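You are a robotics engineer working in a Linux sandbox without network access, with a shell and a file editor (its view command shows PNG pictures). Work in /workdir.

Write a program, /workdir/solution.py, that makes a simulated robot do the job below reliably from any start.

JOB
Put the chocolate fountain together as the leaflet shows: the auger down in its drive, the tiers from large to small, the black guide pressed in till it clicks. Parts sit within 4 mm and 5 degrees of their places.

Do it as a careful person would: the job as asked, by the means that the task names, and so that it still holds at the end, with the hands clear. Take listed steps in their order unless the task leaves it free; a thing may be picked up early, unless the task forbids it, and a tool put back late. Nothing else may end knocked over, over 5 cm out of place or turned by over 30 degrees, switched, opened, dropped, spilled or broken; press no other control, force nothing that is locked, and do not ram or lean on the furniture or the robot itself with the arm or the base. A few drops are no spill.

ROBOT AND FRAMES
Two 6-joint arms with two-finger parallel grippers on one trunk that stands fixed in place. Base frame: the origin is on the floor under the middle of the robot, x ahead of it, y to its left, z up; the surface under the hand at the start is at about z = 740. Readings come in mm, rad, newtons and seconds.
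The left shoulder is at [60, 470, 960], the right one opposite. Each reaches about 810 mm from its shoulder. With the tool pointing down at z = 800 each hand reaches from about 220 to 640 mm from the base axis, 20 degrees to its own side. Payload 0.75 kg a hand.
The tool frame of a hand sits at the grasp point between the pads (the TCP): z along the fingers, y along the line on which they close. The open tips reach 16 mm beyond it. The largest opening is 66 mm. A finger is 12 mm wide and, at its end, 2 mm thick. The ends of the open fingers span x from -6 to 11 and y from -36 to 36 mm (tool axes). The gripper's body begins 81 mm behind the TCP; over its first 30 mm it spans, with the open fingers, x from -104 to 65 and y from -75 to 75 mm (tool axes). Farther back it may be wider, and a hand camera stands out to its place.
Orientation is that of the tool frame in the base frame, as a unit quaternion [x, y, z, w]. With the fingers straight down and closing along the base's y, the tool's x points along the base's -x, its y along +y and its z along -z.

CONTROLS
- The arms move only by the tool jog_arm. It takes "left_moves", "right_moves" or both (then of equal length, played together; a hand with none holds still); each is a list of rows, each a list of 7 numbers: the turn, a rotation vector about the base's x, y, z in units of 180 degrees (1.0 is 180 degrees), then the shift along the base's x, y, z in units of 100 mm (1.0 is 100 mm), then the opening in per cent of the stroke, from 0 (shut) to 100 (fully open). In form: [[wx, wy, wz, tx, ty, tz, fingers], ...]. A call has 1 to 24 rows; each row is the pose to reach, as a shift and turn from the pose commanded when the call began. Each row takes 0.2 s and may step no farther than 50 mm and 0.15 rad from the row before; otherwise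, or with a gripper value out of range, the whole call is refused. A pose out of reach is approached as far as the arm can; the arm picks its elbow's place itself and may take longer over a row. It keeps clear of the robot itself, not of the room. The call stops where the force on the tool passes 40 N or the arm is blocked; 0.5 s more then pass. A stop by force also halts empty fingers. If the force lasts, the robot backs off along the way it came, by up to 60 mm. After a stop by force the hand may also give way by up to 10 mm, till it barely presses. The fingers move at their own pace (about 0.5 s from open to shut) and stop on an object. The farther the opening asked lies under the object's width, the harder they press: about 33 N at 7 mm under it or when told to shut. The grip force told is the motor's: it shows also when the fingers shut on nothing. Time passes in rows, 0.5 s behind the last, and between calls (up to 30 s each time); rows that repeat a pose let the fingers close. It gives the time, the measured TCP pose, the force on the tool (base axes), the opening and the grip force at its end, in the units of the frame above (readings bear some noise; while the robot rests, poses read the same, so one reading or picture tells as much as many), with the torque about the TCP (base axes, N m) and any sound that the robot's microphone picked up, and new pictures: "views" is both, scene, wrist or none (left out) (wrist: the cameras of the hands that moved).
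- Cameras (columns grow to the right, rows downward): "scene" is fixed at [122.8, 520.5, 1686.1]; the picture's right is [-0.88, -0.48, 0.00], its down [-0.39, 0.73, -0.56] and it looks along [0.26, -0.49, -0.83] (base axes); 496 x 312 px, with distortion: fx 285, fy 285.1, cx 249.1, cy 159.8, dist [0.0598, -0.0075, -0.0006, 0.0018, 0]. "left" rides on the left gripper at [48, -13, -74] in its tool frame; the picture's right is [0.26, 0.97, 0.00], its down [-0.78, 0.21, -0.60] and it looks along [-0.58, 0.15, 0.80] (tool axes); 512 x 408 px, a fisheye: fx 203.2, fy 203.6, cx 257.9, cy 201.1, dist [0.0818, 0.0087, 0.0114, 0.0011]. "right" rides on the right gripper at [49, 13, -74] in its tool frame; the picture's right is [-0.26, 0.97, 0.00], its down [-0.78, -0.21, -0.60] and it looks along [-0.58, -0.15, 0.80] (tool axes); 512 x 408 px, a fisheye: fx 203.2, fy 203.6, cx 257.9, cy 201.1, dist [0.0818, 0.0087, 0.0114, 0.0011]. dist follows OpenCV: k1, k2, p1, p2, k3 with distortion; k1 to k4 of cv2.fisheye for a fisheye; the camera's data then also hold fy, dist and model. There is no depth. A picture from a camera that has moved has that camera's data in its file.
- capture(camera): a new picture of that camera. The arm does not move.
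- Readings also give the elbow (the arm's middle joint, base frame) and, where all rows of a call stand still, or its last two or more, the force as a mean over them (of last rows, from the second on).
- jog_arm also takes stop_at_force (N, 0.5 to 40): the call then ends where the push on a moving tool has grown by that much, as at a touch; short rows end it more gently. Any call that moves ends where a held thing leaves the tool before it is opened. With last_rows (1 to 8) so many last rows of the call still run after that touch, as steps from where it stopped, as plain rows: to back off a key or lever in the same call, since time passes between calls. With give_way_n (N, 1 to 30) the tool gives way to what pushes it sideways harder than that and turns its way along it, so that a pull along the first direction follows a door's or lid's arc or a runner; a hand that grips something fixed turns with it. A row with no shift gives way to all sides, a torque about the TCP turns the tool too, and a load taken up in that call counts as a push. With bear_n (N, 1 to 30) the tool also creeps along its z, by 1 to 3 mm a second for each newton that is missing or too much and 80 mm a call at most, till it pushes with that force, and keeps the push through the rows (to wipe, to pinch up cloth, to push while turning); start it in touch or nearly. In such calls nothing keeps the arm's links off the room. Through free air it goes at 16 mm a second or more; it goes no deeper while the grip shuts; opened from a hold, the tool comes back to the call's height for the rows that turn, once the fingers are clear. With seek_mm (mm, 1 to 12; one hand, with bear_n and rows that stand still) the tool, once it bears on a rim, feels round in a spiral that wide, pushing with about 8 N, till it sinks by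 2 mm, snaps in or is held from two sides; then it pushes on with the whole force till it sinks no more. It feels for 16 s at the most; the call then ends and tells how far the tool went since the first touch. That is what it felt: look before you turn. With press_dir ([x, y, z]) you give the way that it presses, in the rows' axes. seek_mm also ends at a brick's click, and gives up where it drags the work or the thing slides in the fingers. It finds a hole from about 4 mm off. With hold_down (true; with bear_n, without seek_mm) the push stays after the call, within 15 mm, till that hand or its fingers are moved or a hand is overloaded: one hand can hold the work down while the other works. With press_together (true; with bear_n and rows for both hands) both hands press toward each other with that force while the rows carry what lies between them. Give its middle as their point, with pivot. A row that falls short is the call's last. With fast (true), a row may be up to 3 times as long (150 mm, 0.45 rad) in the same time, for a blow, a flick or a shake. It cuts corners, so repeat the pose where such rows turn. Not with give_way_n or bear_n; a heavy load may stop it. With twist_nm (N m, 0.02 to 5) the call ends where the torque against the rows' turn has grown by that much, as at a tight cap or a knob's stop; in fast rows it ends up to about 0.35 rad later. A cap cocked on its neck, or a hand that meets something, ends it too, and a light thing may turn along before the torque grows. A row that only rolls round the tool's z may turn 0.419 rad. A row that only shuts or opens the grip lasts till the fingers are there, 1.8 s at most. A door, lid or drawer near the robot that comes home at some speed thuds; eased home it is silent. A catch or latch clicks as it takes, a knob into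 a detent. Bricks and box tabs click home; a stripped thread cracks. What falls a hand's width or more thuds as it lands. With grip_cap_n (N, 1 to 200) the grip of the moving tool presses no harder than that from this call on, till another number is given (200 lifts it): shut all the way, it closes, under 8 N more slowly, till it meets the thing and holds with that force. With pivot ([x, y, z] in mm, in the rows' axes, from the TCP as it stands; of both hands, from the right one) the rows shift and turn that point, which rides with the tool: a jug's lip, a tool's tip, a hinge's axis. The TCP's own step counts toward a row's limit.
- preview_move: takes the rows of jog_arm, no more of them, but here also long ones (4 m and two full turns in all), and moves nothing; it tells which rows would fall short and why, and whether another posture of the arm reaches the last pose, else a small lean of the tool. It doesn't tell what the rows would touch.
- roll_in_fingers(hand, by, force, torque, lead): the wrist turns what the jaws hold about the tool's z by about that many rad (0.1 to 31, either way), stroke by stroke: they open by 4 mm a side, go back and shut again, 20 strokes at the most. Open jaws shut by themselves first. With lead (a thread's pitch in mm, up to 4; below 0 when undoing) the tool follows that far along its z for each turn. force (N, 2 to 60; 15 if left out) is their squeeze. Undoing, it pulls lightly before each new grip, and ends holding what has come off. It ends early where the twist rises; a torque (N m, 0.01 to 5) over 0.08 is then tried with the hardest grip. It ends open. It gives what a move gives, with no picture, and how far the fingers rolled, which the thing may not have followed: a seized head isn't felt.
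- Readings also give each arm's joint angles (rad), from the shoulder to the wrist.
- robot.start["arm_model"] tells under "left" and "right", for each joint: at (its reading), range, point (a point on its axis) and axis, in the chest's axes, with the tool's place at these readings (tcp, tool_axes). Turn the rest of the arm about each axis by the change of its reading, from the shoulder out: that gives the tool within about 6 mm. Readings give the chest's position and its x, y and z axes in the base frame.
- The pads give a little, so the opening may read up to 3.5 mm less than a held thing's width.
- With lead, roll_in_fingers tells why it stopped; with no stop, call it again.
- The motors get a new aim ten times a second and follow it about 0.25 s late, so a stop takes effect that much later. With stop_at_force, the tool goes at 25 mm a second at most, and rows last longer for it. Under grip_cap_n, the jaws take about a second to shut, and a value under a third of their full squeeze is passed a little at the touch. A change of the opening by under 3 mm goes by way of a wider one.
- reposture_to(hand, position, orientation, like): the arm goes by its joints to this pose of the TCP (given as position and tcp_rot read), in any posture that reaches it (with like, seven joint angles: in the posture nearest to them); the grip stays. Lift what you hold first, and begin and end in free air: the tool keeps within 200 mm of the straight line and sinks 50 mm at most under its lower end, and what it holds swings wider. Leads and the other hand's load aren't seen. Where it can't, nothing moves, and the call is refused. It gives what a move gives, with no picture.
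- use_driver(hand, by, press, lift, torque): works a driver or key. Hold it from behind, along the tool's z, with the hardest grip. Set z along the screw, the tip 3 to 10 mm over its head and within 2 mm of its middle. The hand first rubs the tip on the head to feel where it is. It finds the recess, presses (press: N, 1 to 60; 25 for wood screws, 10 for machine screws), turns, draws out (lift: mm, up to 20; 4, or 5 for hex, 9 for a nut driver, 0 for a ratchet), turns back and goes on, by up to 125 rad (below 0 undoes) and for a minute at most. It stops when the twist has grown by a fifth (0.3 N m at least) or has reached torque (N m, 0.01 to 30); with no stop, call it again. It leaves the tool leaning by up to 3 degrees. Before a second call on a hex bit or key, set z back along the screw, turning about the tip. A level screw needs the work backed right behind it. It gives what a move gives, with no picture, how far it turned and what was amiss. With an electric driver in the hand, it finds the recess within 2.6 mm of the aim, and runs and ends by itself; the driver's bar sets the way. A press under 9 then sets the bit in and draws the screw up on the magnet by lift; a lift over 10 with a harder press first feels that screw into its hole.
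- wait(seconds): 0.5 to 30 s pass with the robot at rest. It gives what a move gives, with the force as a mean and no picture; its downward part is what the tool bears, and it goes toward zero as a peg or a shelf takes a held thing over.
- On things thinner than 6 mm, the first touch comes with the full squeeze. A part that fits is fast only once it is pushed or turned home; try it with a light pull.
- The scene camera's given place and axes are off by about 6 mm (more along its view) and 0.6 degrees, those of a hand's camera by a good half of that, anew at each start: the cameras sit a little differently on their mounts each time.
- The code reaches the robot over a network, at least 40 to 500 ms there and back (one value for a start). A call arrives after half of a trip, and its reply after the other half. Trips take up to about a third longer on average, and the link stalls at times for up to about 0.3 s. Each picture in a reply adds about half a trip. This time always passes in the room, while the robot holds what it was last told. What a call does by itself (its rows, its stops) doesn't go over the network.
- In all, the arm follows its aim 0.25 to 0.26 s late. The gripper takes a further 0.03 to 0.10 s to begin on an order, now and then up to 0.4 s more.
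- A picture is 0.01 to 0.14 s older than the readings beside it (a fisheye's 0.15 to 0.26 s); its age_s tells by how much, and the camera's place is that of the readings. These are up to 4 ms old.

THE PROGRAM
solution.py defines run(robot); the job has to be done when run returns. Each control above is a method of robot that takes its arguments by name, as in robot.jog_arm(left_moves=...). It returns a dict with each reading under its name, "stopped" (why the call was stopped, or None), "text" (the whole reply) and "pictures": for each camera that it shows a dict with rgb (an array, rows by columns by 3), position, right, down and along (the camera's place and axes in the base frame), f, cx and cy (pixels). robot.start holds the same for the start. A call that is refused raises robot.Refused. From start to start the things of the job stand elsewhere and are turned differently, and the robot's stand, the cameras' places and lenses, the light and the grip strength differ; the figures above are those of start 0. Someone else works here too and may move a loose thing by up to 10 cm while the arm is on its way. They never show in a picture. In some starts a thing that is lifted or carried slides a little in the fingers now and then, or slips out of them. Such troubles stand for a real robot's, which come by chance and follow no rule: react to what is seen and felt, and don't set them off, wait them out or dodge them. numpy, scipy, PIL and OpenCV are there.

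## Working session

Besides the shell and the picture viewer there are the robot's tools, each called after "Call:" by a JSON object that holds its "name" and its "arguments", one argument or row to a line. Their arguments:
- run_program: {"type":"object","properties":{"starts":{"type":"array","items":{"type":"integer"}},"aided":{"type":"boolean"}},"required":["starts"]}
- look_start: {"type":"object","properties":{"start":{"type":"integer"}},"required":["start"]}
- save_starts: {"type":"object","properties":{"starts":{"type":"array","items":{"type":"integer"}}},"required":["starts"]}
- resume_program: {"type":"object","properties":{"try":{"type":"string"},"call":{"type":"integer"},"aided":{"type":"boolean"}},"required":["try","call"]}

Start 0 reads:
t: 0.0
left_position: [334.4, 116.1, 1032.5]
left_tcp_rot: [0.001, 1.0, 0.005, -0.004]
left_wrist_force: [0.7, 0.6, -0.4]
left_wrist_torque: [-0.01, 0.0, 0.0]
left_gripper_width: 66.1
left_finger_force: 0.1
left_joint angles: [0.911, 0.319, 0.0, 1.232, 0.0, 1.604, 0.909]
left_elbow: [151.8, 351.0, 1226.1]
right_position: [310.7, -169.1, 1077.8]
right_tcp_rot: [0.0, 1.0, -0.004, -0.004]
right_wrist_force: [0.3, -0.4, -0.2]
right_wrist_torque: [-0.04, -0.01, -0.02]
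right_gripper_width: 66.1
right_finger_force: 0.0
right_joint angles: [0.874, 0.12, 0.0, 1.361, 0.003, 1.672, 0.873]
right_elbow: [121.0, -397.1, 1250.9]
chest position: [-0.2, -0.0, 959.9]
chest axes: [[1.0, 0.0, 0.0], [0.0, 1.0, 0.0], [0.0, 0.0, 1.0]]
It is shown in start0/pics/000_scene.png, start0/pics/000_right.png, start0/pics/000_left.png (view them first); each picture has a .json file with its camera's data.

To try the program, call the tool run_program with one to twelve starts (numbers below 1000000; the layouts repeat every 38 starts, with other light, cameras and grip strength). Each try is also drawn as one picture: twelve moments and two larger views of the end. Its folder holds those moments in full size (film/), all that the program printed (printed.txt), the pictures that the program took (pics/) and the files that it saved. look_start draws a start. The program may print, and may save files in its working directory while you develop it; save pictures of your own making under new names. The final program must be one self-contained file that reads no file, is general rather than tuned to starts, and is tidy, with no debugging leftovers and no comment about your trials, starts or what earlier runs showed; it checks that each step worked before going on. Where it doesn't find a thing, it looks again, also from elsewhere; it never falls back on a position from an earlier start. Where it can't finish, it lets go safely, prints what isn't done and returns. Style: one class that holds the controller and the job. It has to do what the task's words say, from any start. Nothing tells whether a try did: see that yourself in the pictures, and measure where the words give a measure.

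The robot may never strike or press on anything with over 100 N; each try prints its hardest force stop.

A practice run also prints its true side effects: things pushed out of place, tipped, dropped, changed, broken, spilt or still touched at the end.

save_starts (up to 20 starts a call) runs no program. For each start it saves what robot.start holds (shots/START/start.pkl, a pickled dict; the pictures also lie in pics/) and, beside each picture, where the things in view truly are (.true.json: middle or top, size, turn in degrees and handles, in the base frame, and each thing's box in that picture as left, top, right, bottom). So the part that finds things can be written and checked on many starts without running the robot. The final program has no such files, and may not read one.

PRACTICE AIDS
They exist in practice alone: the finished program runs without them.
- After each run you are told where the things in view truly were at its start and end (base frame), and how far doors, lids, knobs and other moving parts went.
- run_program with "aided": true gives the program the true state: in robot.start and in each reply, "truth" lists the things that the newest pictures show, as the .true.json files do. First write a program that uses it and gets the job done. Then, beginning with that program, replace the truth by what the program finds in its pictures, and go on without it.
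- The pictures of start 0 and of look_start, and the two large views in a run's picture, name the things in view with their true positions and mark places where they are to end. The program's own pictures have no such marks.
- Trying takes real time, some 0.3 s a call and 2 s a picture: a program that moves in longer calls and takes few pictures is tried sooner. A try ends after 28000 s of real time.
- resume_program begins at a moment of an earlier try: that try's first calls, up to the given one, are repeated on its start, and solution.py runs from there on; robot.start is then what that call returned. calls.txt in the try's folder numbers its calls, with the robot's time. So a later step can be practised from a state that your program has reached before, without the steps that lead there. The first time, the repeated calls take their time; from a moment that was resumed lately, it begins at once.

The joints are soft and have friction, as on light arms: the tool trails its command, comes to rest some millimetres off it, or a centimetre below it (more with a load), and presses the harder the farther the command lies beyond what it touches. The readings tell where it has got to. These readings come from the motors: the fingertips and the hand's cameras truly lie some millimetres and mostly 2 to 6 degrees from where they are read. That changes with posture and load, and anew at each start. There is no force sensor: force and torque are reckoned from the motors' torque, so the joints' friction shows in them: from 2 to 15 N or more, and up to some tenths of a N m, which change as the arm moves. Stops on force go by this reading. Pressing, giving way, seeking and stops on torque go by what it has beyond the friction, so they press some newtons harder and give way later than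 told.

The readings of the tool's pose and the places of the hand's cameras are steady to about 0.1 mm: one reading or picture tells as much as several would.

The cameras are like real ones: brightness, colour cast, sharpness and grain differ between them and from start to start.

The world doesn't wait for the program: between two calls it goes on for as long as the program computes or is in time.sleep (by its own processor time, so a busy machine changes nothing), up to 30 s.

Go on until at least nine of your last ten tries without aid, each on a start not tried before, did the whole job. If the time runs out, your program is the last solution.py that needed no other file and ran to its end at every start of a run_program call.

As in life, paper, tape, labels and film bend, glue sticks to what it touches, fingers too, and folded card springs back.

```bash
cd /workdir; ls -laR . | head -50; cat start0/pics/*.json; nproc; free -g; python3 --version
```

```text
.:
total 16
drwxr-xr-x  4 agent agent 4096 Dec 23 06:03 .
drwxr-xr-x 22 root  root  4096 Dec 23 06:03 ..
drwxr-xr-x  2 agent agent 4096 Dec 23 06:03 pics
drwxr-xr-x  3 agent agent 4096 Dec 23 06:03 start0

./pics:
total 8
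drwxr-xr-x 2 agent agent 4096 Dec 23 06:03 .
drwxr-xr-x 4 agent agent 4096 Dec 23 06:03 ..

./start0:
total 12
drwxr-xr-x 3 agent agent 4096 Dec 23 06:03 .
drwxr-xr-x 4 agent agent 4096 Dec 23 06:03 ..
drwxr-xr-x 2 agent agent 4096 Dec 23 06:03 pics

./start0/pics:
total 860
drwxr-xr-x 2 agent agent   4096 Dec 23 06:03 .
drwxr-xr-x 3 agent agent   4096 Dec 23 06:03 ..
-rw-r--r-- 1 agent agent    269 Jan  1  1970 000_left.json
-rw-r--r-- 1 agent agent 312888 Jan  1  1970 000_left.png
-rw-r--r-- 1 agent agent    273 Jan  1  1970 000_right.json
-rw-r--r-- 1 agent agent 308347 Jan  1  1970 000_right.png
-rw-r--r-- 1 agent agent    276 Jan  1  1970 000_scene.json
-rw-r--r-- 1 agent agent 232899 Jan  1  1970 000_scene.png
{"position": [286.0, 102.5, 1106.8], "right": [-0.2547, 0.967, 0.0118], "down": [0.7802, 0.1983, 0.5932], "along": [0.5713, 0.1603, -0.805], "f": 203.2, "cx": 257.9, "cy": 201.1, "fy": 203.6, "dist": [0.0818, 0.0087, 0.0114, 0.0011], "model": "fisheye", "age_s": 0.193}{"position": [263.1, -156.6, 1152.1], "right": [0.2551, 0.9669, -0.0087], "down": [0.7809, -0.2007, 0.5915], "along": [0.5702, -0.1576, -0.8063], "f": 203.2, "cx": 257.9, "cy": 201.1, "fy": 203.6, "dist": [0.0818, 0.0087, 0.0114, 0.0011], "model": "fisheye", "age_s": 0.19}{"position": [122.8, 520.5, 1686.1], "right": [-0.8799, -0.4751, 0.0], "down": [-0.3945, 0.7306, -0.5572], "along": [0.2648, -0.4903, -0.8304], "f": 285.0, "cx": 249.1, "cy": 159.8, "fy": 285.1, "dist": [0.0598, -0.0075, -0.0006, 0.0018, 0], "model": "radial", "age_s": 0.096}2
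               total        used        free      shared  buff/cache   available
Mem:               3           0           3           0           0           3
Swap:              0           0           0
Python 3.13.15
```

View /workdir/start0/pics/000_scene.png

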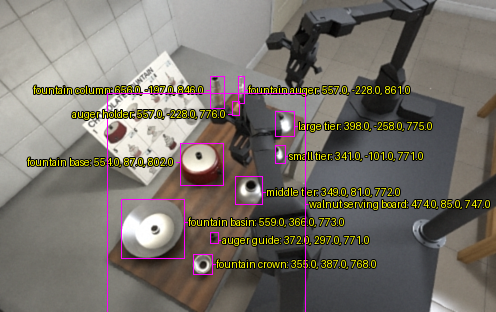

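View /workdir/start0/pics/000_right.png

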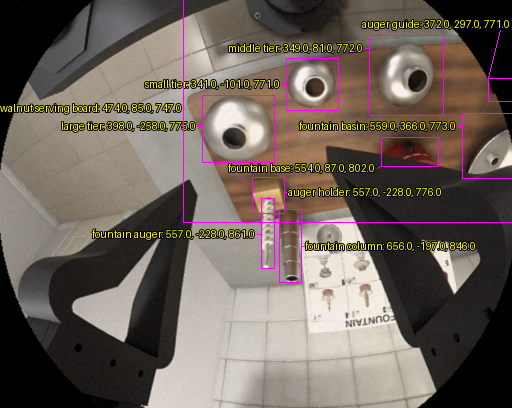

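View /workdir/start0/pics/000_left.png

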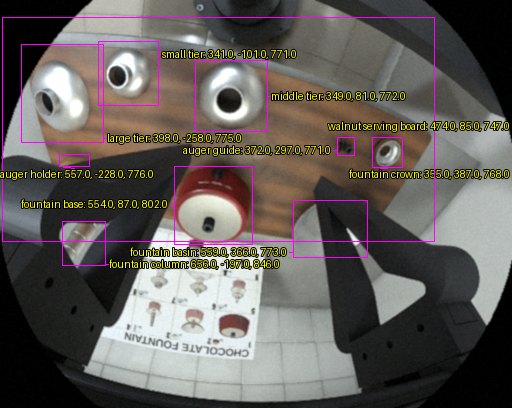

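Call:
{"name": "save_starts", "arguments": {
  "starts": [0,1,2,3,4,5,6,7,8,9,10,11,12,13,14,15,16,17,18,19]
}}

```text
shots/0: start.pkl, pics/000_scene.true.json, pics/000_right.true.json, pics/000_left.true.json
shots/1: start.pkl, pics/000_scene.true.json, pics/000_right.true.json, pics/000_left.true.json
shots/2: start.pkl, pics/000_scene.true.json, pics/000_right.true.json, pics/000_left.true.json
shots/3: start.pkl, pics/000_scene.true.json, pics/000_right.true.json, pics/000_left.true.json
shots/4: start.pkl, pics/000_scene.true.json, pics/000_right.true.json, pics/000_left.true.json
shots/5: start.pkl, pics/000_scene.true.json, pics/000_right.true.json, pics/000_left.true.json
shots/6: start.pkl, pics/000_scene.true.json, pics/000_right.true.json, pics/000_left.true.json
shots/7: start.pkl, pics/000_scene.true.json, pics/000_right.true.json, pics/000_left.true.json
shots/8: start.pkl, pics/000_scene.true.json, pics/000_right.true.json, pics/000_left.true.json
shots/9: start.pkl, pics/000_scene.true.json, pics/000_right.true.json, pics/000_left.true.json
shots/10: start.pkl, pics/000_scene.true.json, pics/000_right.true.json, pics/000_left.true.json
shots/11: start.pkl, pics/000_scene.true.json, pics/000_right.true.json, pics/000_left.true.json
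shots/12: start.pkl, pics/000_scene.true.json, pics/000_right.true.json, pics/000_left.true.json
shots/13: start.pkl, pics/000_scene.true.json, pics/000_right.true.json, pics/000_left.true.json
shots/14: start.pkl, pics/000_scene.true.json, pics/000_right.true.json, pics/000_left.true.json
shots/15: start.pkl, pics/000_scene.true.json, pics/000_right.true.json, pics/000_left.true.json
shots/16: start.pkl, pics/000_scene.true.json, pics/000_right.true.json, pics/000_left.true.json
shots/17: start.pkl, pics/000_scene.true.json, pics/000_right.true.json, pics/000_left.true.json
shots/18: start.pkl, pics/000_scene.true.json, pics/000_right.true.json, pics/000_left.true.json
shots/19: start.pkl, pics/000_scene.true.json, pics/000_right.true.json, pics/000_left.true.json
```

Call:
{"name": "look_start", "arguments": {
  "start": 1
}}

```text
t: 0.0
left_position: [317.1, 158.9, 1049.2]
left_tcp_rot: [0.001, 1.0, 0.006, -0.004]
left_wrist_force: [0.2, -0.2, 0.1]
left_wrist_torque: [0.0, 0.02, 0.03]
left_gripper_width: 66.1
left_finger_force: 0.0
left_joint angles: [0.881, 0.159, 0.0, 1.405, -0.002, 1.592, 0.88]
left_elbow: [128.0, 388.1, 1246.9]
right_position: [334.1, -117.2, 1042.9]
right_tcp_rot: [0.0, 1.0, -0.004, -0.004]
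right_wrist_force: [-0.1, -1.1, -0.3]
right_wrist_torque: [0.01, -0.01, 0.0]
right_gripper_width: 66.1
right_finger_force: 0.1
right_joint angles: [0.911, 0.314, 0.0, 1.203, 0.0, 1.635, 0.909]
right_elbow: [152.0, -352.0, 1226.9]
chest position: [-0.2, 0.1, 960.1]
chest axes: [[1.0, 0.0, 0.0], [0.0, 1.0, 0.0], [0.0, 0.0, 1.0]]
pictures: runs/002_start1/pics/000_scene.png, runs/002_start1/pics/000_right.png, runs/002_start1/pics/000_left.png
```

```bash
cd /workdir; ls -R shots/0 runs; cat shots/0/pics/000_scene.true.json; echo; python3 -c "
import pickle
s=pickle.load(open('shots/0/start.pkl','rb'))
for k,v in s.items():
    if k=='pictures':
        for c,p in v.items(): print(c,{a:(b if a!='rgb' else b.shape) for a,b in p.items()})
    else: print(k,':',v)
"
```

```text
runs:
002_start1

runs/002_start1:
pics

runs/002_start1/pics:
000_left.json
000_left.png
000_right.json
000_right.png
000_scene.json
000_scene.png

shots/0:
pics
start.pkl

shots/0/pics:
000_left.json
000_left.png
000_left.true.json
000_right.json
000_right.png
000_right.true.json
000_scene.json
000_scene.png
000_scene.true.json
{"time_s": 0.0, "things": [{"name": "fountain base", "centre": [554.0, 87.0, 802.0], "size": [158.0, 168.0, 97.0], "yaw": -89.0, "tilt": 0, "foot_top_z": [754.0, 851.0], "box": [180, 143, 223, 185]}, {"name": "fountain basin", "centre": [559.0, 366.0, 773.0], "size": [194.0, 194.0, 38.0], "yaw": 155.0, "tilt": 0, "foot_top_z": [754.0, 792.0], "box": [121, 199, 184, 258]}, {"name": "fountain column", "centre": [656.0, -197.0, 846.0], "size": [50.0, 50.0, 185.0], "yaw": -173.0, "tilt": 0, "foot_top_z": [754.0, 939.0], "box": [210, 76, 224, 108]}, {"name": "fountain auger", "centre": [557.0, -228.0, 861.0], "size": [22.0, 22.0, 207.0], "yaw": -89.0, "tilt": 0, "foot_top_z": [758.0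, 965.0], "box": [238, 76, 244, 103]}, {"name": "large tier", "centre": [398.0, -258.0, 775.0], "size": [142.0, 142.0, 41.0], "yaw": 96.0, "tilt": 0, "foot_top_z": [754.0, 795.0], "box": [275, 111, 294, 136]}, {"name": "middle tier", "centre": [349.0, 81.0, 772.0], "size": [114.0, 114.0, 37.0], "yaw": -112.0, "tilt": 0, "foot_top_z": [754.0, 791.0], "box": [235, 176, 262, 204]}, {"name": "small tier", "centre": [341.0, -101.0, 771.0], "size": [86.0, 86.0, 34.0], "yaw": 159.0, "tilt": 0, "foot_top_z": [754.0, 788.0], "box": [275, 145, 285, 163]}, {"name": "fountain crown", "centre": [355.0, 387.0, 768.0], "size": [54.0, 54.0, 28.0], "yaw": 10.0, "tilt": 0, "foot_top_z": [754.0, 782.0], "box": [193, 254, 212, 274]}, {"name": "auger guide", "centre": [372.0, 297.0, 771.0], "size": [27.0, 31.0, 34.0], "yaw": -134.0, "tilt": 0, "foot_top_z": [754.0, 788.0], "box": [210, 232, 218, 243]}, {"name": "walnut serving board", "centre": [474.0, 85.0, 747.0], "size": [840.0, 360.0, 14.0], "yaw": -89.0, "tilt": 0, "foot_top_z": [740.0, 754.0], "box": [107, 93, 305, 315]}, {"name": "auger holder", "centre": [557.0, -228.0, 776.0], "size": [60.0, 60.0, 45.0], "yaw": -89.0, "tilt": 0, "foot_top_z": [754.0, 799.0], "box": [232, 101, 239, 115]}]}
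stopped : None
text : t: 0.0
left_position: [334.4, 116.1, 1032.5]
left_tcp_rot: [0.001, 1.0, 0.005, -0.004]
left_wrist_force: [0.7, 0.6, -0.4]
left_wrist_torque: [-0.01, 0.0, 0.0]
left_gripper_width: 66.1
left_finger_force: 0.1
left_joint angles: [0.911, 0.319, 0.0, 1.232, 0.0, 1.604, 0.909]
left_elbow: [151.8, 351.0, 1226.1]
right_position: [310.7, -169.1, 1077.8]
right_tcp_rot: [0.0, 1.0, -0.004, -0.004]
right_wrist_force: [0.3, -0.4, -0.2]
right_wrist_torque: [-0.04, -0.01, -0.02]
right_gripper_width: 66.1
right_finger_force: 0.0
right_joint angles: [0.874, 0.12, 0.0, 1.361, 0.003, 1.672, 0.873]
right_elbow: [121.0, -397.1, 1250.9]
chest position: [-0.2, -0.0, 959.9]
chest axes: [[1.0, 0.0, 0.0], [0.0, 1.0, 0.0], [0.0, 0.0, 1.0]]
t : 0.0
left_position : [334.4, 116.1, 1032.5]
left_tcp_rot : [0.001, 1.0, 0.005, -0.004]
left_wrist_force : [0.7, 0.6, -0.4]
left_wrist_torque : [-0.01, 0.0, 0.0]
left_gripper_width : 66.1
left_finger_force : 0.1
left_joint angles : [0.911, 0.319, 0.0, 1.232, 0.0, 1.604, 0.909]
left_elbow : [151.8, 351.0, 1226.1]
right_position : [310.7, -169.1, 1077.8]
right_tcp_rot : [0.0, 1.0, -0.004, -0.004]
right_wrist_force : [0.3, -0.4, -0.2]
right_wrist_torque : [-0.04, -0.01, -0.02]
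right_gripper_width : 66.1
right_finger_force : 0.0
right_joint angles : [0.874, 0.12, 0.0, 1.361, 0.003, 1.672, 0.873]
right_elbow : [121.0, -397.1, 1250.9]
chest position : [-0.2, -0.0, 959.9]
chest axes : [[1.0, 0.0, 0.0], [0.0, 1.0, 0.0], [0.0, 0.0, 1.0]]
scene {'position': array([ 122.8,  520.5, 1686.1]), 'right': array([-0.8799, -0.4751,  0.    ]), 'down': array([-0.3945,  0.7306, -0.5572]), 'along': array([ 0.2648, -0.4903, -0.8304]), 'f': 285.0, 'cx': 249.1, 'cy': 159.8, 'fy': 285.1, 'dist': array([ 0.0598, -0.0075, -0.0006,  0.0018,  0.    ]), 'model': 'radial', 'age_s': 0.096, 'rgb': (312, 496, 3)}
right {'position': array([ 263.1, -156.6, 1152.1]), 'right': array([ 0.2551,  0.9669, -0.0087]), 'down': array([ 0.7809, -0.2007,  0.5915]), 'along': array([ 0.5702, -0.1576, -0.8063]), 'f': 203.2, 'cx': 257.9, 'cy': 201.1, 'fy': 203.6, 'dist': array([0.0818, 0.0087, 0.0114, 0.0011]), 'model': 'fisheye', 'age_s': 0.19, 'rgb': (408, 512, 3)}
left {'position': array([ 286. ,  102.5, 1106.8]), 'right': array([-0.2547,  0.967 ,  0.0118]), 'down': array([0.7802, 0.1983, 0.5932]), 'along': array([ 0.5713,  0.1603, -0.805 ]), 'f': 203.2, 'cx': 257.9, 'cy': 201.1, 'fy': 203.6, 'dist': array([0.0818, 0.0087, 0.0114, 0.0011]), 'model': 'fisheye', 'age_s': 0.193, 'rgb': (408, 512, 3)}
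arm_model : {'left': {'at': [0.91089, 0.3187, 0.0, 1.2322, 0.0, 1.60378, 0.90879], 'range': [[-3.05433, 3.05433], [-1.81514, 1.22173], [0.0, 0.0], [0.03491, 3.10669], [-3.05433, 3.05433], [-1.8326, 2.19911], [-3.05433, 3.05433]], 'point': [[60.0, 470.0, -48.0], [60.0, 470.0, 0.0], [60.0, 470.0, 0.0], [152.3, 351.1, 266.2], [274.9, 193.1, 270.2], [336.1, 114.1, 272.2], [335.3, 115.2, 167.4]], 'axis': [[0.0, 0.0, -1.0], [0.7901, 0.613, 0.0], [0.0, 0.0, 0.0], [0.7901, 0.613, 0.0], [-0.6129, 0.7899, -0.0198], [0.7901, 0.613, 0.0], [0.0081, -0.0104, 0.9999]], 'slides': [False, False, False, False, False, False, False], 'tcp': [334.6, 116.1, 72.5], 'tool_axes': [[-1.0, 0.0014, 0.0073], [0.0015, 0.9999, 0.0104], [-0.0073, 0.0104, -0.9999]]}, 'right': {'at': [0.87424, 0.12008, 0.0, 1.36118, 0.00262, 1.67115, 0.87336], 'range': [[-3.05433, 3.05433], [-1.81514, 1.22173], [0.0, 0.0], [0.03491, 3.10669], [-3.05433, 3.05433], [-1.8326, 2.19911], [-3.05433, 3.05433]], 'point': [[60.0, -470.0, -48.1], [60.0, -470.0, 0.0], [60.0, -470.0, 0.0], [121.0, -397.1, 290.7], [248.8, -244.3, 308.6], [312.7, -167.9, 317.5], [311.7, -168.6, 212.8]], 'axis': [[0.0, 0.0, 1.0], [-0.7671, 0.6415, 0.0], [0.0, 0.0, 0.0], [-0.7671, 0.6415, 0.0], [0.639, 0.764, 0.0894], [-0.7673, 0.6413, 0.0027], [-0.0091, -0.0067, -0.9999]], 'slides': [False, False, False, False, False, False, False], 'tcp': [310.9, -169.2, 117.8], 'tool_axes': [[-1.0, -0.0005, 0.0083], [-0.0005, 1.0, -0.0067], [-0.0083, -0.0067, -0.9999]]}}
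```

View /workdir/runs/002_start1/pics/000_scene.png

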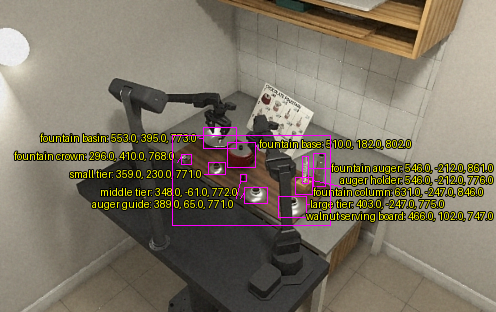

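Call:
{"name": "save_starts", "arguments": {
  "starts": [20,21,22,23,24,25,26,27,28,29,30,31,32,33,34,35,36,37]
}}

```text
shots/20: start.pkl, pics/000_scene.true.json, pics/000_right.true.json, pics/000_left.true.json
shots/21: start.pkl, pics/000_scene.true.json, pics/000_right.true.json, pics/000_left.true.json
shots/22: start.pkl, pics/000_scene.true.json, pics/000_right.true.json, pics/000_left.true.json
shots/23: start.pkl, pics/000_scene.true.json, pics/000_right.true.json, pics/000_left.true.json
shots/24: start.pkl, pics/000_scene.true.json, pics/000_right.true.json, pics/000_left.true.json
shots/25: start.pkl, pics/000_scene.true.json, pics/000_right.true.json, pics/000_left.true.json
shots/26: start.pkl, pics/000_scene.true.json, pics/000_right.true.json, pics/000_left.true.json
shots/27: start.pkl, pics/000_scene.true.json, pics/000_right.true.json, pics/000_left.true.json
shots/28: start.pkl, pics/000_scene.true.json, pics/000_right.true.json, pics/000_left.true.json
shots/29: start.pkl, pics/000_scene.true.json, pics/000_right.true.json, pics/000_left.true.json
shots/30: start.pkl, pics/000_scene.true.json, pics/000_right.true.json, pics/000_left.true.json
shots/31: start.pkl, pics/000_scene.true.json, pics/000_right.true.json, pics/000_left.true.json
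shots/32: start.pkl, pics/000_scene.true.json, pics/000_right.true.json, pics/000_left.true.json
shots/33: start.pkl, pics/000_scene.true.json, pics/000_right.true.json, pics/000_left.true.json
shots/34: start.pkl, pics/000_scene.true.json, pics/000_right.true.json, pics/000_left.true.json
shots/35: start.pkl, pics/000_scene.true.json, pics/000_right.true.json, pics/000_left.true.json
shots/36: start.pkl, pics/000_scene.true.json, pics/000_right.true.json, pics/000_left.true.json
shots/37: start.pkl, pics/000_scene.true.json, pics/000_right.true.json, pics/000_left.true.json
```

```bash
cd /workdir; cat > survey.py <<'E'
import json,pickle,numpy as np,glob
for i in range(38):
    T={}
    for c in ['scene','left','right']:
        for t in json.load(open(f'shots/{i}/pics/000_{c}.true.json'))['things']: T[t['name']]=t
    s=pickle.load(open(f'shots/{i}/start.pkl','rb'))
    print(i,' '.join(f"{n.split()[-1] if 'tier' not in n else n.split()[0]}:{int(t['centre'][0])},{int(t['centre'][1])}" for n,t in T.items()), 'bz',T['walnut serving board']['foot_top_z'],T['walnut serving board']['yaw'],T['fountain base']['yaw'])
    print('    ',[ (t['size']) for n,t in T.items()][:9], s['pictures']['scene']['position'], s['chest position'])
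E
python3 survey.py
```

```text
0 base:554,87 basin:559,366 column:656,-197 auger:557,-228 large:398,-258 middle:349,81 small:341,-101 crown:355,387 guide:372,297 board:474,85 holder:557,-228 bz [740.0, 754.0] -89.0 -89.0
     [[158.0, 168.0, 97.0], [194.0, 194.0, 38.0], [50.0, 50.0, 185.0], [22.0, 22.0, 207.0], [142.0, 142.0, 41.0], [114.0, 114.0, 37.0], [86.0, 86.0, 34.0], [54.0, 54.0, 28.0], [27.0, 31.0, 34.0]] [ 122.8  520.5 1686.1] [-0.2, -0.0, 959.9]
1 base:510,182 basin:553,395 column:631,-247 auger:546,-212 large:403,-247 middle:348,-61 small:359,230 crown:296,410 guide:389,65 board:466,102 holder:546,-212 bz [740.0, 754.0] -89.0 2.0
     [[158.0, 168.0, 97.0], [194.0, 194.0, 38.0], [50.0, 50.0, 185.0], [22.0, 22.0, 207.0], [142.0, 142.0, 41.0], [114.0, 114.0, 37.0], [86.0, 86.0, 34.0], [54.0, 54.0, 28.0], [27.0, 31.0, 34.0]] [ -841.6 -1067.   2231.8] [-0.2, 0.1, 960.1]
2 base:553,39 basin:580,389 column:577,-131 auger:548,-210 large:371,-199 middle:347,-17 small:356,217 crown:319,400 guide:429,306 holder:548,-210 board:472,105 bz [740.0, 754.0] -90.0 -135.0
     [[158.0, 168.0, 97.0], [194.0, 194.0, 38.0], [50.0, 50.0, 185.0], [22.0, 22.0, 207.0], [142.0, 142.0, 41.0], [114.0, 114.0, 37.0], [86.0, 86.0, 34.0], [54.0, 54.0, 28.0], [27.0, 31.0, 34.0]] [-143.7 -780.8 1635. ] [-0.1, 0.1, 960.1]
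3 base:541,130 basin:568,373 column:516,-92 auger:548,-210 large:352,-266 middle:341,-25 small:376,301 crown:375,419 guide:558,-8 board:470,104 holder:548,-210 bz [740.0, 754.0] -90.0 -77.0
     [[158.0, 168.0, 97.0], [194.0, 194.0, 38.0], [50.0, 50.0, 185.0], [22.0, 22.0, 207.0], [142.0, 142.0, 41.0], [114.0, 114.0, 37.0], [86.0, 86.0, 34.0], [54.0, 54.0, 28.0], [27.0, 31.0, 34.0]] [ 117.9  606.1 1628.2] [0.0, 0.1, 959.9]
4 base:517,103 basin:489,417 column:608,-52 auger:510,-212 large:353,-225 middle:359,-64 small:339,97 crown:291,436 guide:543,-13 board:438,104 holder:510,-212 bz [740.0, 754.0] -90.0 -90.0
     [[158.0, 168.0, 97.0], [194.0, 194.0, 38.0], [50.0, 50.0, 185.0], [22.0, 22.0, 207.0], [142.0, 142.0, 41.0], [114.0, 114.0, 37.0], [86.0, 86.0, 34.0], [54.0, 54.0, 28.0], [27.0, 31.0, 34.0]] [  92.2 -613.6 1934.8] [0.0, 0.0, 960.0]
5 base:533,42 basin:528,342 column:582,-157 auger:498,-205 large:353,-205 middle:323,3 small:300,249 crown:318,133 guide:523,196 board:423,110 holder:498,-205 bz [740.0, 754.0] -90.0 145.0
     [[158.0, 168.0, 97.0], [194.0, 194.0, 38.0], [50.0, 50.0, 185.0], [22.0, 22.0, 207.0], [142.0, 142.0, 41.0], [114.0, 114.0, 37.0], [86.0, 86.0, 34.0], [54.0, 54.0, 28.0], [27.0, 31.0, 34.0]] [ -644.5 -1222.5  2253.9] [0.1, 0.1, 960.2]
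6 base:548,21 basin:570,229 column:495,-109 auger:542,-294 large:374,-328 middle:373,-81 small:348,72 crown:319,217 guide:515,-212 board:469,21 holder:542,-294 bz [740.0, 754.0] -90.0 -90.0
     [[158.0, 168.0, 97.0], [194.0, 194.0, 38.0], [50.0, 50.0, 185.0], [22.0, 22.0, 207.0], [142.0, 142.0, 41.0], [114.0, 114.0, 37.0], [86.0, 86.0, 34.0], [54.0, 54.0, 28.0], [27.0, 31.0, 34.0]] [ 219.  -714.8 1468.5] [0.0, -0.2, 960.0]
7 base:541,44 basin:522,357 column:720,-135 auger:532,-271 large:385,-349 middle:354,-76 small:358,176 crown:305,320 guide:427,78 holder:532,-271 board:461,45 bz [740.0, 754.0] -91.0 -91.0
     [[158.0, 168.0, 97.0], [194.0, 194.0, 38.0], [50.0, 50.0, 185.0], [22.0, 22.0, 207.0], [142.0, 142.0, 41.0], [114.0, 114.0, 37.0], [86.0, 86.0, 34.0], [54.0, 54.0, 28.0], [27.0, 31.0, 34.0]] [ 108.9 -570.3 1607.8] [0.0, -0.1, 960.2]
8 base:516,69 basin:543,312 column:316,53 auger:574,-237 large:438,-272 middle:369,-83 small:331,169 crown:352,401 guide:336,250 board:483,73 holder:574,-238 bz [740.0, 754.0] -87.0 4.0
     [[158.0, 168.0, 97.0], [194.0, 194.0, 38.0], [50.0, 50.0, 185.0], [22.0, 22.0, 207.0], [142.0, 142.0, 41.0], [114.0, 114.0, 37.0], [86.0, 86.0, 34.0], [54.0, 54.0, 28.0], [27.0, 31.0, 34.0]] [  25.7 -596.8 1955.6] [0.0, -0.1, 960.0]
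9 base:551,10 basin:561,250 column:636,-136 auger:547,-305 large:362,-357 middle:388,-99 small:336,207 crown:333,314 guide:410,66 board:471,10 holder:547,-305 bz [740.0, 754.0] -90.0 -90.0
     [[158.0, 168.0, 97.0], [194.0, 194.0, 38.0], [50.0, 50.0, 185.0], [22.0, 22.0, 207.0], [142.0, 142.0, 41.0], [114.0, 114.0, 37.0], [86.0, 86.0, 34.0], [54.0, 54.0, 28.0], [27.0, 31.0, 34.0]] [  -44.9 -1041.2  2170.4] [-0.2, 0.0, 960.1]
10 base:567,23 basin:548,391 column:643,-177 auger:540,-216 large:356,-202 middle:393,-50 small:454,201 crown:369,411 guide:331,131 holder:540,-216 board:471,101 bz [740.0, 754.0] -91.0 -105.0
     [[158.0, 168.0, 97.0], [194.0, 194.0, 38.0], [50.0, 50.0, 185.0], [22.0, 22.0, 207.0], [142.0, 142.0, 41.0], [114.0, 114.0, 37.0], [86.0, 86.0, 34.0], [54.0, 54.0, 28.0], [27.0, 31.0, 34.0]] [ -494.  -1362.5  2262.4] [-0.1, 0.1, 960.0]
11 base:512,-30 basin:493,248 column:354,-193 auger:490,-294 large:347,-360 middle:314,-39 small:290,161 crown:301,337 guide:363,61 holder:490,-294 board:420,22 bz [740.0, 754.0] -91.0 62.0
     [[158.0, 168.0, 97.0], [194.0, 194.0, 38.0], [50.0, 50.0, 185.0], [22.0, 22.0, 207.0], [142.0, 142.0, 41.0], [114.0, 114.0, 37.0], [86.0, 86.0, 34.0], [54.0, 54.0, 28.0], [27.0, 31.0, 34.0]] [ -27.5 -380.5 1689.4] [0.1, 0.0, 960.2]
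12 base:519,133 basin:490,348 column:562,-54 auger:513,-182 large:370,-258 middle:385,-50 small:296,274 crown:343,435 guide:521,14 board:439,133 holder:513,-182 bz [740.0, 754.0] -90.0 -90.0
     [[158.0, 168.0, 97.0], [194.0, 194.0, 38.0], [50.0, 50.0, 185.0], [22.0, 22.0, 207.0], [142.0, 142.0, 41.0], [114.0, 114.0, 37.0], [86.0, 86.0, 34.0], [54.0, 54.0, 28.0], [27.0, 31.0, 34.0]] [ 214.  -444.2 1683.7] [-0.0, -0.0, 960.0]
13 base:580,195 basin:493,502 column:587,44 auger:581,-120 large:442,-212 middle:404,37 small:426,290 crown:329,428 guide:363,134 holder:581,-120 board:501,193 bz [740.0, 754.0] -89.0 -89.0
     [[158.0, 168.0, 97.0], [194.0, 194.0, 38.0], [50.0, 50.0, 185.0], [22.0, 22.0, 207.0], [142.0, 142.0, 41.0], [114.0, 114.0, 37.0], [86.0, 86.0, 34.0], [54.0, 54.0, 28.0], [27.0, 31.0, 34.0]] [ 186.1  701.7 1643.5] [-0.0, -0.2, 959.9]
14 base:566,85 basin:527,356 column:577,-284 auger:548,-205 large:394,-250 middle:347,-13 small:368,240 crown:317,342 guide:390,125 board:473,110 holder:548,-205 bz [740.0, 754.0] -90.0 -168.0
     [[158.0, 168.0, 97.0], [194.0, 194.0, 38.0], [50.0, 50.0, 185.0], [22.0, 22.0, 207.0], [142.0, 142.0, 41.0], [114.0, 114.0, 37.0], [86.0, 86.0, 34.0], [54.0, 54.0, 28.0], [27.0, 31.0, 34.0]] [ 262.7 -660.1 1436.5] [0.0, 0.0, 960.1]
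15 base:567,219 basin:552,507 column:631,63 auger:581,-95 large:425,-140 middle:395,61 small:335,209 crown:322,505 guide:438,199 holder:581,-95 board:487,215 bz [740.0, 754.0] -87.0 -87.0
     [[158.0, 168.0, 97.0], [194.0, 194.0, 38.0], [50.0, 50.0, 185.0], [22.0, 22.0, 207.0], [142.0, 142.0, 41.0], [114.0, 114.0, 37.0], [86.0, 86.0, 34.0], [54.0, 54.0, 28.0], [27.0, 31.0, 34.0]] [-202.1 -502.8 1836. ] [-0.1, -0.1, 959.9]
16 base:589,-73 basin:582,232 column:652,-299 auger:573,-316 large:400,-374 middle:419,-158 small:413,139 crown:385,289 guide:395,30 board:490,-4 holder:573,-316 bz [740.0, 754.0] -88.0 176.0
     [[158.0, 168.0, 97.0], [194.0, 194.0, 38.0], [50.0, 50.0, 185.0], [22.0, 22.0, 207.0], [142.0, 142.0, 41.0], [114.0, 114.0, 37.0], [86.0, 86.0, 34.0], [54.0, 54.0, 28.0], [27.0, 31.0, 34.0]] [ 150.4  439.5 1640.2] [0.1, -0.1, 959.9]
17 base:570,57 basin:545,398 column:622,-103 auger:539,-158 large:383,-188 middle:394,-31 small:328,275 crown:355,472 guide:576,208 holder:539,-158 board:462,157 bz [740.0, 754.0] -90.0 -95.0
     [[158.0, 168.0, 97.0], [194.0, 194.0, 38.0], [50.0, 50.0, 185.0], [22.0, 22.0, 207.0], [142.0, 142.0, 41.0], [114.0, 114.0, 37.0], [86.0, 86.0, 34.0], [54.0, 54.0, 28.0], [27.0, 31.0, 34.0]] [ 114.5  736.7 1524.2] [0.0, 0.1, 959.8]
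18 base:593,51 basin:538,312 column:595,-121 auger:548,-205 large:388,-215 middle:381,-18 small:332,253 crown:365,414 guide:384,94 holder:548,-205 board:473,110 bz [740.0, 754.0] -90.0 -72.0
     [[158.0, 168.0, 97.0], [194.0, 194.0, 38.0], [50.0, 50.0, 185.0], [22.0, 22.0, 207.0], [142.0, 142.0, 41.0], [114.0, 114.0, 37.0], [86.0, 86.0, 34.0], [54.0, 54.0, 28.0], [27.0, 31.0, 34.0]] [ 148.3 -369.3 1658. ] [0.0, -0.1, 960.0]
19 base:525,72 basin:488,286 column:613,-48 auger:531,-243 large:332,-244 middle:316,-56 small:336,195 crown:353,95 guide:279,102 board:445,69 holder:531,-243 bz [740.0, 754.0] -88.0 -88.0
     [[158.0, 168.0, 97.0], [194.0, 194.0, 38.0], [50.0, 50.0, 185.0], [22.0, 22.0, 207.0], [142.0, 142.0, 41.0], [114.0, 114.0, 37.0], [86.0, 86.0, 34.0], [54.0, 54.0, 28.0], [27.0, 31.0, 34.0]] [ -76.7 -847.7 2222.9] [-0.1, -0.0, 960.1]
20 base:520,129 basin:521,367 column:499,-1 auger:522,-186 large:333,-266 middle:334,-56 small:303,256 crown:281,369 guide:396,77 holder:522,-186 board:440,127 bz [740.0, 754.0] -89.0 -89.0
     [[158.0, 168.0, 97.0], [194.0, 194.0, 38.0], [50.0, 50.0, 185.0], [22.0, 22.0, 207.0], [142.0, 142.0, 41.0], [114.0, 114.0, 37.0], [86.0, 86.0, 34.0], [54.0, 54.0, 28.0], [27.0, 31.0, 34.0]] [ 172.1 -693.6 1434.1] [0.0, -0.1, 959.9]
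21 base:589,10 basin:558,277 column:601,-348 auger:565,-271 large:420,-273 middle:413,-110 small:339,147 crown:431,88 guide:319,4 board:487,43 holder:565,-271 bz [740.0, 754.0] -89.0 19.0
     [[158.0, 168.0, 97.0], [194.0, 194.0, 38.0], [50.0, 50.0, 185.0], [22.0, 22.0, 207.0], [142.0, 142.0, 41.0], [114.0, 114.0, 37.0], [86.0, 86.0, 34.0], [54.0, 54.0, 28.0], [27.0, 31.0, 34.0]] [ 320.3 -686.9 1498.1] [0.1, 0.0, 959.9]
22 base:575,109 basin:561,345 column:551,-30 auger:533,-192 large:381,-248 middle:347,-16 small:316,231 crown:294,396 guide:297,105 holder:533,-192 board:459,124 bz [740.0, 754.0] -90.0 -177.0
     [[158.0, 168.0, 97.0], [194.0, 194.0, 38.0], [50.0, 50.0, 185.0], [22.0, 22.0, 207.0], [142.0, 142.0, 41.0], [114.0, 114.0, 37.0], [86.0, 86.0, 34.0], [54.0, 54.0, 28.0], [27.0, 31.0, 34.0]] [ 182.5 -664.5 1403.8] [0.0, -0.2, 960.0]
23 base:528,53 basin:510,299 column:574,-160 auger:496,-258 large:326,-274 middle:314,-83 small:296,184 crown:297,367 guide:360,64 board:419,56 holder:496,-258 bz [740.0, 754.0] -90.0 -109.0
     [[158.0, 168.0, 97.0], [194.0, 194.0, 38.0], [50.0, 50.0, 185.0], [22.0, 22.0, 207.0], [142.0, 142.0, 41.0], [114.0, 114.0, 37.0], [86.0, 86.0, 34.0], [54.0, 54.0, 28.0], [27.0, 31.0, 34.0]] [ 156.9 -680.5 1424.1] [0.1, 0.1, 959.9]
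24 base:554,95 basin:530,354 column:597,-53 auger:557,-220 large:408,-312 middle:370,-120 small:318,298 crown:346,423 guide:361,42 holder:557,-220 board:474,93 bz [740.0, 754.0] -89.0 -89.0
     [[158.0, 168.0, 97.0], [194.0, 194.0, 38.0], [50.0, 50.0, 185.0], [22.0, 22.0, 207.0], [142.0, 142.0, 41.0], [114.0, 114.0, 37.0], [86.0, 86.0, 34.0], [54.0, 54.0, 28.0], [27.0, 31.0, 34.0]] [ -228.3 -1156.2  1939.6] [0.1, 0.2, 959.9]
25 base:524,47 basin:537,287 column:583,-157 auger:509,-241 large:347,-298 middle:324,-54 small:304,153 crown:289,370 guide:500,-85 holder:509,-241 board:433,74 bz [740.0, 754.0] -90.0 -99.0
     [[158.0, 168.0, 97.0], [194.0, 194.0, 38.0], [50.0, 50.0, 185.0], [22.0, 22.0, 207.0], [142.0, 142.0, 41.0], [114.0, 114.0, 37.0], [86.0, 86.0, 34.0], [54.0, 54.0, 28.0], [27.0, 31.0, 34.0]] [  -4.4  -89.8 2123.6] [0.2, -0.0, 960.0]
26 base:596,220 basin:529,509 column:579,29 auger:553,-117 large:381,-215 middle:342,69 small:361,324 crown:305,475 guide:415,221 holder:553,-117 board:470,196 bz [740.0, 754.0] -89.0 -98.0
     [[158.0, 168.0, 97.0], [194.0, 194.0, 38.0], [50.0, 50.0, 185.0], [22.0, 22.0, 207.0], [142.0, 142.0, 41.0], [114.0, 114.0, 37.0], [86.0, 86.0, 34.0], [54.0, 54.0, 28.0], [27.0, 31.0, 34.0]] [  52.6 -253.8 1724.6] [0.0, -0.1, 959.9]
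27 base:552,-5 basin:529,232 column:593,-201 auger:566,-297 large:428,-392 middle:371,-133 small:369,109 crown:316,237 guide:366,28 board:484,16 holder:566,-297 bz [740.0, 754.0] -89.0 119.0
     [[158.0, 168.0, 97.0], [194.0, 194.0, 38.0], [50.0, 50.0, 185.0], [22.0, 22.0, 207.0], [142.0, 142.0, 41.0], [114.0, 114.0, 37.0], [86.0, 86.0, 34.0], [54.0, 54.0, 28.0], [27.0, 31.0, 34.0]] [ 218.4 -722.5 1535.7] [-0.2, -0.1, 960.0]
28 base:551,-52 basin:571,241 column:634,-225 auger:538,-313 large:422,-313 middle:351,-144 small:342,98 crown:362,251 guide:377,337 board:471,4 holder:538,-313 bz [740.0, 754.0] -91.0 172.0
     [[158.0, 168.0, 97.0], [194.0, 194.0, 38.0], [50.0, 50.0, 185.0], [22.0, 22.0, 207.0], [142.0, 142.0, 41.0], [114.0, 114.0, 37.0], [86.0, 86.0, 34.0], [54.0, 54.0, 28.0], [27.0, 31.0, 34.0]] [ -115.8 -1068.   2042.8] [-0.1, 0.0, 960.1]
29 base:551,103 basin:551,340 column:356,61 auger:552,-212 large:377,-245 middle:376,-82 small:359,205 crown:315,422 guide:419,119 board:471,102 holder:552,-212 bz [740.0, 754.0] -89.0 -89.0
     [[158.0, 168.0, 97.0], [194.0, 194.0, 38.0], [50.0, 50.0, 185.0], [22.0, 22.0, 207.0], [142.0, 142.0, 41.0], [114.0, 114.0, 37.0], [86.0, 86.0, 34.0], [54.0, 54.0, 28.0], [27.0, 31.0, 34.0]] [  19.9 -848.  1706.5] [0.0, -0.1, 960.2]
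30 base:596,138 basin:416,499 column:440,150 auger:538,-128 large:340,-160 middle:338,21 small:331,295 crown:435,234 guide:364,156 holder:538,-128 board:469,189 bz [740.0, 754.0] -91.0 -102.0
     [[158.0, 168.0, 97.0], [194.0, 194.0, 38.0], [50.0, 50.0, 185.0], [22.0, 22.0, 207.0], [142.0, 142.0, 41.0], [114.0, 114.0, 37.0], [86.0, 86.0, 34.0], [54.0, 54.0, 28.0], [27.0, 31.0, 34.0]] [  82.3  631.4 1742.6] [0.0, 0.1, 960.1]
31 base:515,82 basin:526,407 column:595,-53 auger:522,-153 large:334,-228 middle:306,19 small:292,229 crown:287,458 guide:393,221 holder:522,-153 board:435,159 bz [740.0, 754.0] -88.0 1.0
     [[158.0, 168.0, 97.0], [194.0, 194.0, 38.0], [50.0, 50.0, 185.0], [22.0, 22.0, 207.0], [142.0, 142.0, 41.0], [114.0, 114.0, 37.0], [86.0, 86.0, 34.0], [54.0, 54.0, 28.0], [27.0, 31.0, 34.0]] [ 123.7   20.9 1816. ] [-0.2, 0.0, 960.2]
32 base:579,-28 basin:561,302 column:602,-175 auger:548,-255 large:363,-339 middle:394,-59 small:336,137 crown:315,340 guide:480,-221 board:473,60 holder:548,-255 bz [740.0, 754.0] -90.0 -106.0
     [[158.0, 168.0, 97.0], [194.0, 194.0, 38.0], [50.0, 50.0, 185.0], [22.0, 22.0, 207.0], [142.0, 142.0, 41.0], [114.0, 114.0, 37.0], [86.0, 86.0, 34.0], [54.0, 54.0, 28.0], [27.0, 31.0, 34.0]] [ 240.5  535.3 1661.1] [-0.1, -0.1, 960.0]
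33 base:580,-2 basin:570,249 column:643,-201 auger:550,-238 large:352,-333 middle:371,-110 small:321,170 crown:356,386 guide:409,63 board:467,75 holder:550,-238 bz [740.0, 754.0] -89.0 137.0
     [[158.0, 168.0, 97.0], [194.0, 194.0, 38.0], [50.0, 50.0, 185.0], [22.0, 22.0, 207.0], [142.0, 142.0, 41.0], [114.0, 114.0, 37.0], [86.0, 86.0, 34.0], [54.0, 54.0, 28.0], [27.0, 31.0, 34.0]] [ 301.1  508.1 1692.6] [-0.1, -0.0, 960.1]
34 base:556,33 basin:523,248 column:777,-201 auger:556,-282 large:375,-376 middle:512,-155 small:362,126 crown:352,364 guide:407,2 board:476,32 holder:556,-282 bz [740.0, 754.0] -89.0 -89.0
     [[158.0, 168.0, 97.0], [194.0, 194.0, 38.0], [50.0, 50.0, 185.0], [22.0, 22.0, 207.0], [142.0, 142.0, 41.0], [114.0, 114.0, 37.0], [86.0, 86.0, 34.0], [54.0, 54.0, 28.0], [27.0, 31.0, 34.0]] [ 190.2 -758.9 1464.8] [0.1, -0.0, 960.1]
35 base:503,60 basin:526,321 column:582,-177 auger:498,-255 large:361,-337 middle:348,-92 small:301,213 crown:286,346 guide:375,29 board:423,60 holder:498,-255 bz [740.0, 754.0] -90.0 -90.0
     [[158.0, 168.0, 97.0], [194.0, 194.0, 38.0], [50.0, 50.0, 185.0], [22.0, 22.0, 207.0], [142.0, 142.0, 41.0], [114.0, 114.0, 37.0], [86.0, 86.0, 34.0], [54.0, 54.0, 28.0], [27.0, 31.0, 34.0]] [  -56.4 -1092.7  2133.8] [-0.0, 0.1, 959.9]
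36 base:537,96 basin:557,369 column:625,-251 auger:532,-218 large:357,-289 middle:502,-90 small:323,235 crown:359,434 guide:358,137 board:457,96 holder:532,-219 bz [740.0, 754.0] -90.0 -90.0
     [[158.0, 168.0, 97.0], [194.0, 194.0, 38.0], [50.0, 50.0, 185.0], [22.0, 22.0, 207.0], [142.0, 142.0, 41.0], [114.0, 114.0, 37.0], [86.0, 86.0, 34.0], [54.0, 54.0, 28.0], [27.0, 31.0, 34.0]] [ 241.8 -681.1 1522.4] [0.1, -0.0, 960.0]
37 base:540,50 basin:533,316 column:610,-90 auger:533,-265 large:388,-264 middle:384,-101 small:318,170 crown:317,289 guide:502,-105 board:460,50 holder:533,-265 bz [740.0, 754.0] -90.0 -90.0
     [[158.0, 168.0, 97.0], [194.0, 194.0, 38.0], [50.0, 50.0, 185.0], [22.0, 22.0, 207.0], [142.0, 142.0, 41.0], [114.0, 114.0, 37.0], [86.0, 86.0, 34.0], [54.0, 54.0, 28.0], [27.0, 31.0, 34.0]] [  -56.1 -1057.6  2049.5] [0.1, -0.1, 960.0]
```

```bash
cd /workdir; cat > mont.py <<'E'
import sys,cv2,numpy as np
def mont(files,out,cols=3,scale=1.0):
    ims=[cv2.imread(f) for f in files]
    h=max(i.shape[0] for i in ims); w=max(i.shape[1] for i in ims)
    rows=(len(ims)+cols-1)//cols
    M=np.zeros((rows*h,cols*w,3),np.uint8)
    for k,i in enumerate(ims):
        M[(k//cols)*h:(k//cols)*h+i.shape[0],(k%cols)*w:(k%cols)*w+i.shape[1]]=i
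    if scale!=1: M=cv2.resize(M,None,fx=scale,fy=scale,interpolation=cv2.INTER_CUBIC)
    cv2.imwrite(out,M)
if __name__=='__main__':
    mont(sys.argv[4:],sys.argv[1],int(sys.argv[2]),float(sys.argv[3]))
E
mkdir -p v; python3 mont.py v/a.png 3 1.3 shots/{0,34,7}/pics/000_scene.png shots/{0,34,7}/pics/000_left.png shots/{0,34,7}/pics/000_right.png
python3 - <<'E'
import json
for i in range(38):
    T={}
    for c in ['scene','left','right']:
        for t in json.load(open(f'shots/{i}/pics/000_{c}.true.json'))['things']: T[t['name']]=t
    print(i,[(n,t['foot_top_z'],t['tilt']) for n,t in T.items() if t['tilt']!=0 or (t['foot_top_z'][0]!=754 and 'board' not in n and n!='fountain auger')], len(T), T['fountain auger']['yaw'])
E
```

```text
0 [] 11 -89.0
1 [] 11 -89.0
2 [] 11 -90.0
3 [] 11 -90.0
4 [] 11 -90.0
5 [] 11 -90.0
6 [] 11 -90.0
7 [('fountain column', [732.0, 904.0], 50)] 11 -91.0
8 [] 11 -87.0
9 [] 11 -90.0
10 [] 11 -91.0
11 [] 11 -91.0
12 [] 11 -90.0
13 [] 11 -89.0
14 [] 11 -90.0
15 [] 11 -87.0
16 [] 11 -88.0
17 [] 11 -90.0
18 [] 11 -90.0
19 [] 11 -88.0
20 [] 11 -89.0
21 [] 11 -89.0
22 [] 11 -90.0
23 [] 11 -90.0
24 [] 11 -89.0
25 [] 11 -90.0
26 [] 11 -89.0
27 [] 11 -89.0
28 [] 11 -91.0
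29 [] 11 -89.0
30 [] 11 -91.0
31 [] 11 -88.0
32 [] 11 -90.0
33 [('large tier', [737.0, 807.0], 10)] 11 -89.0
34 [('fountain column', [731.0, 799.0], 90)] 11 -89.0
35 [] 11 -90.0
36 [] 11 -90.0
37 [] 11 -90.0
```

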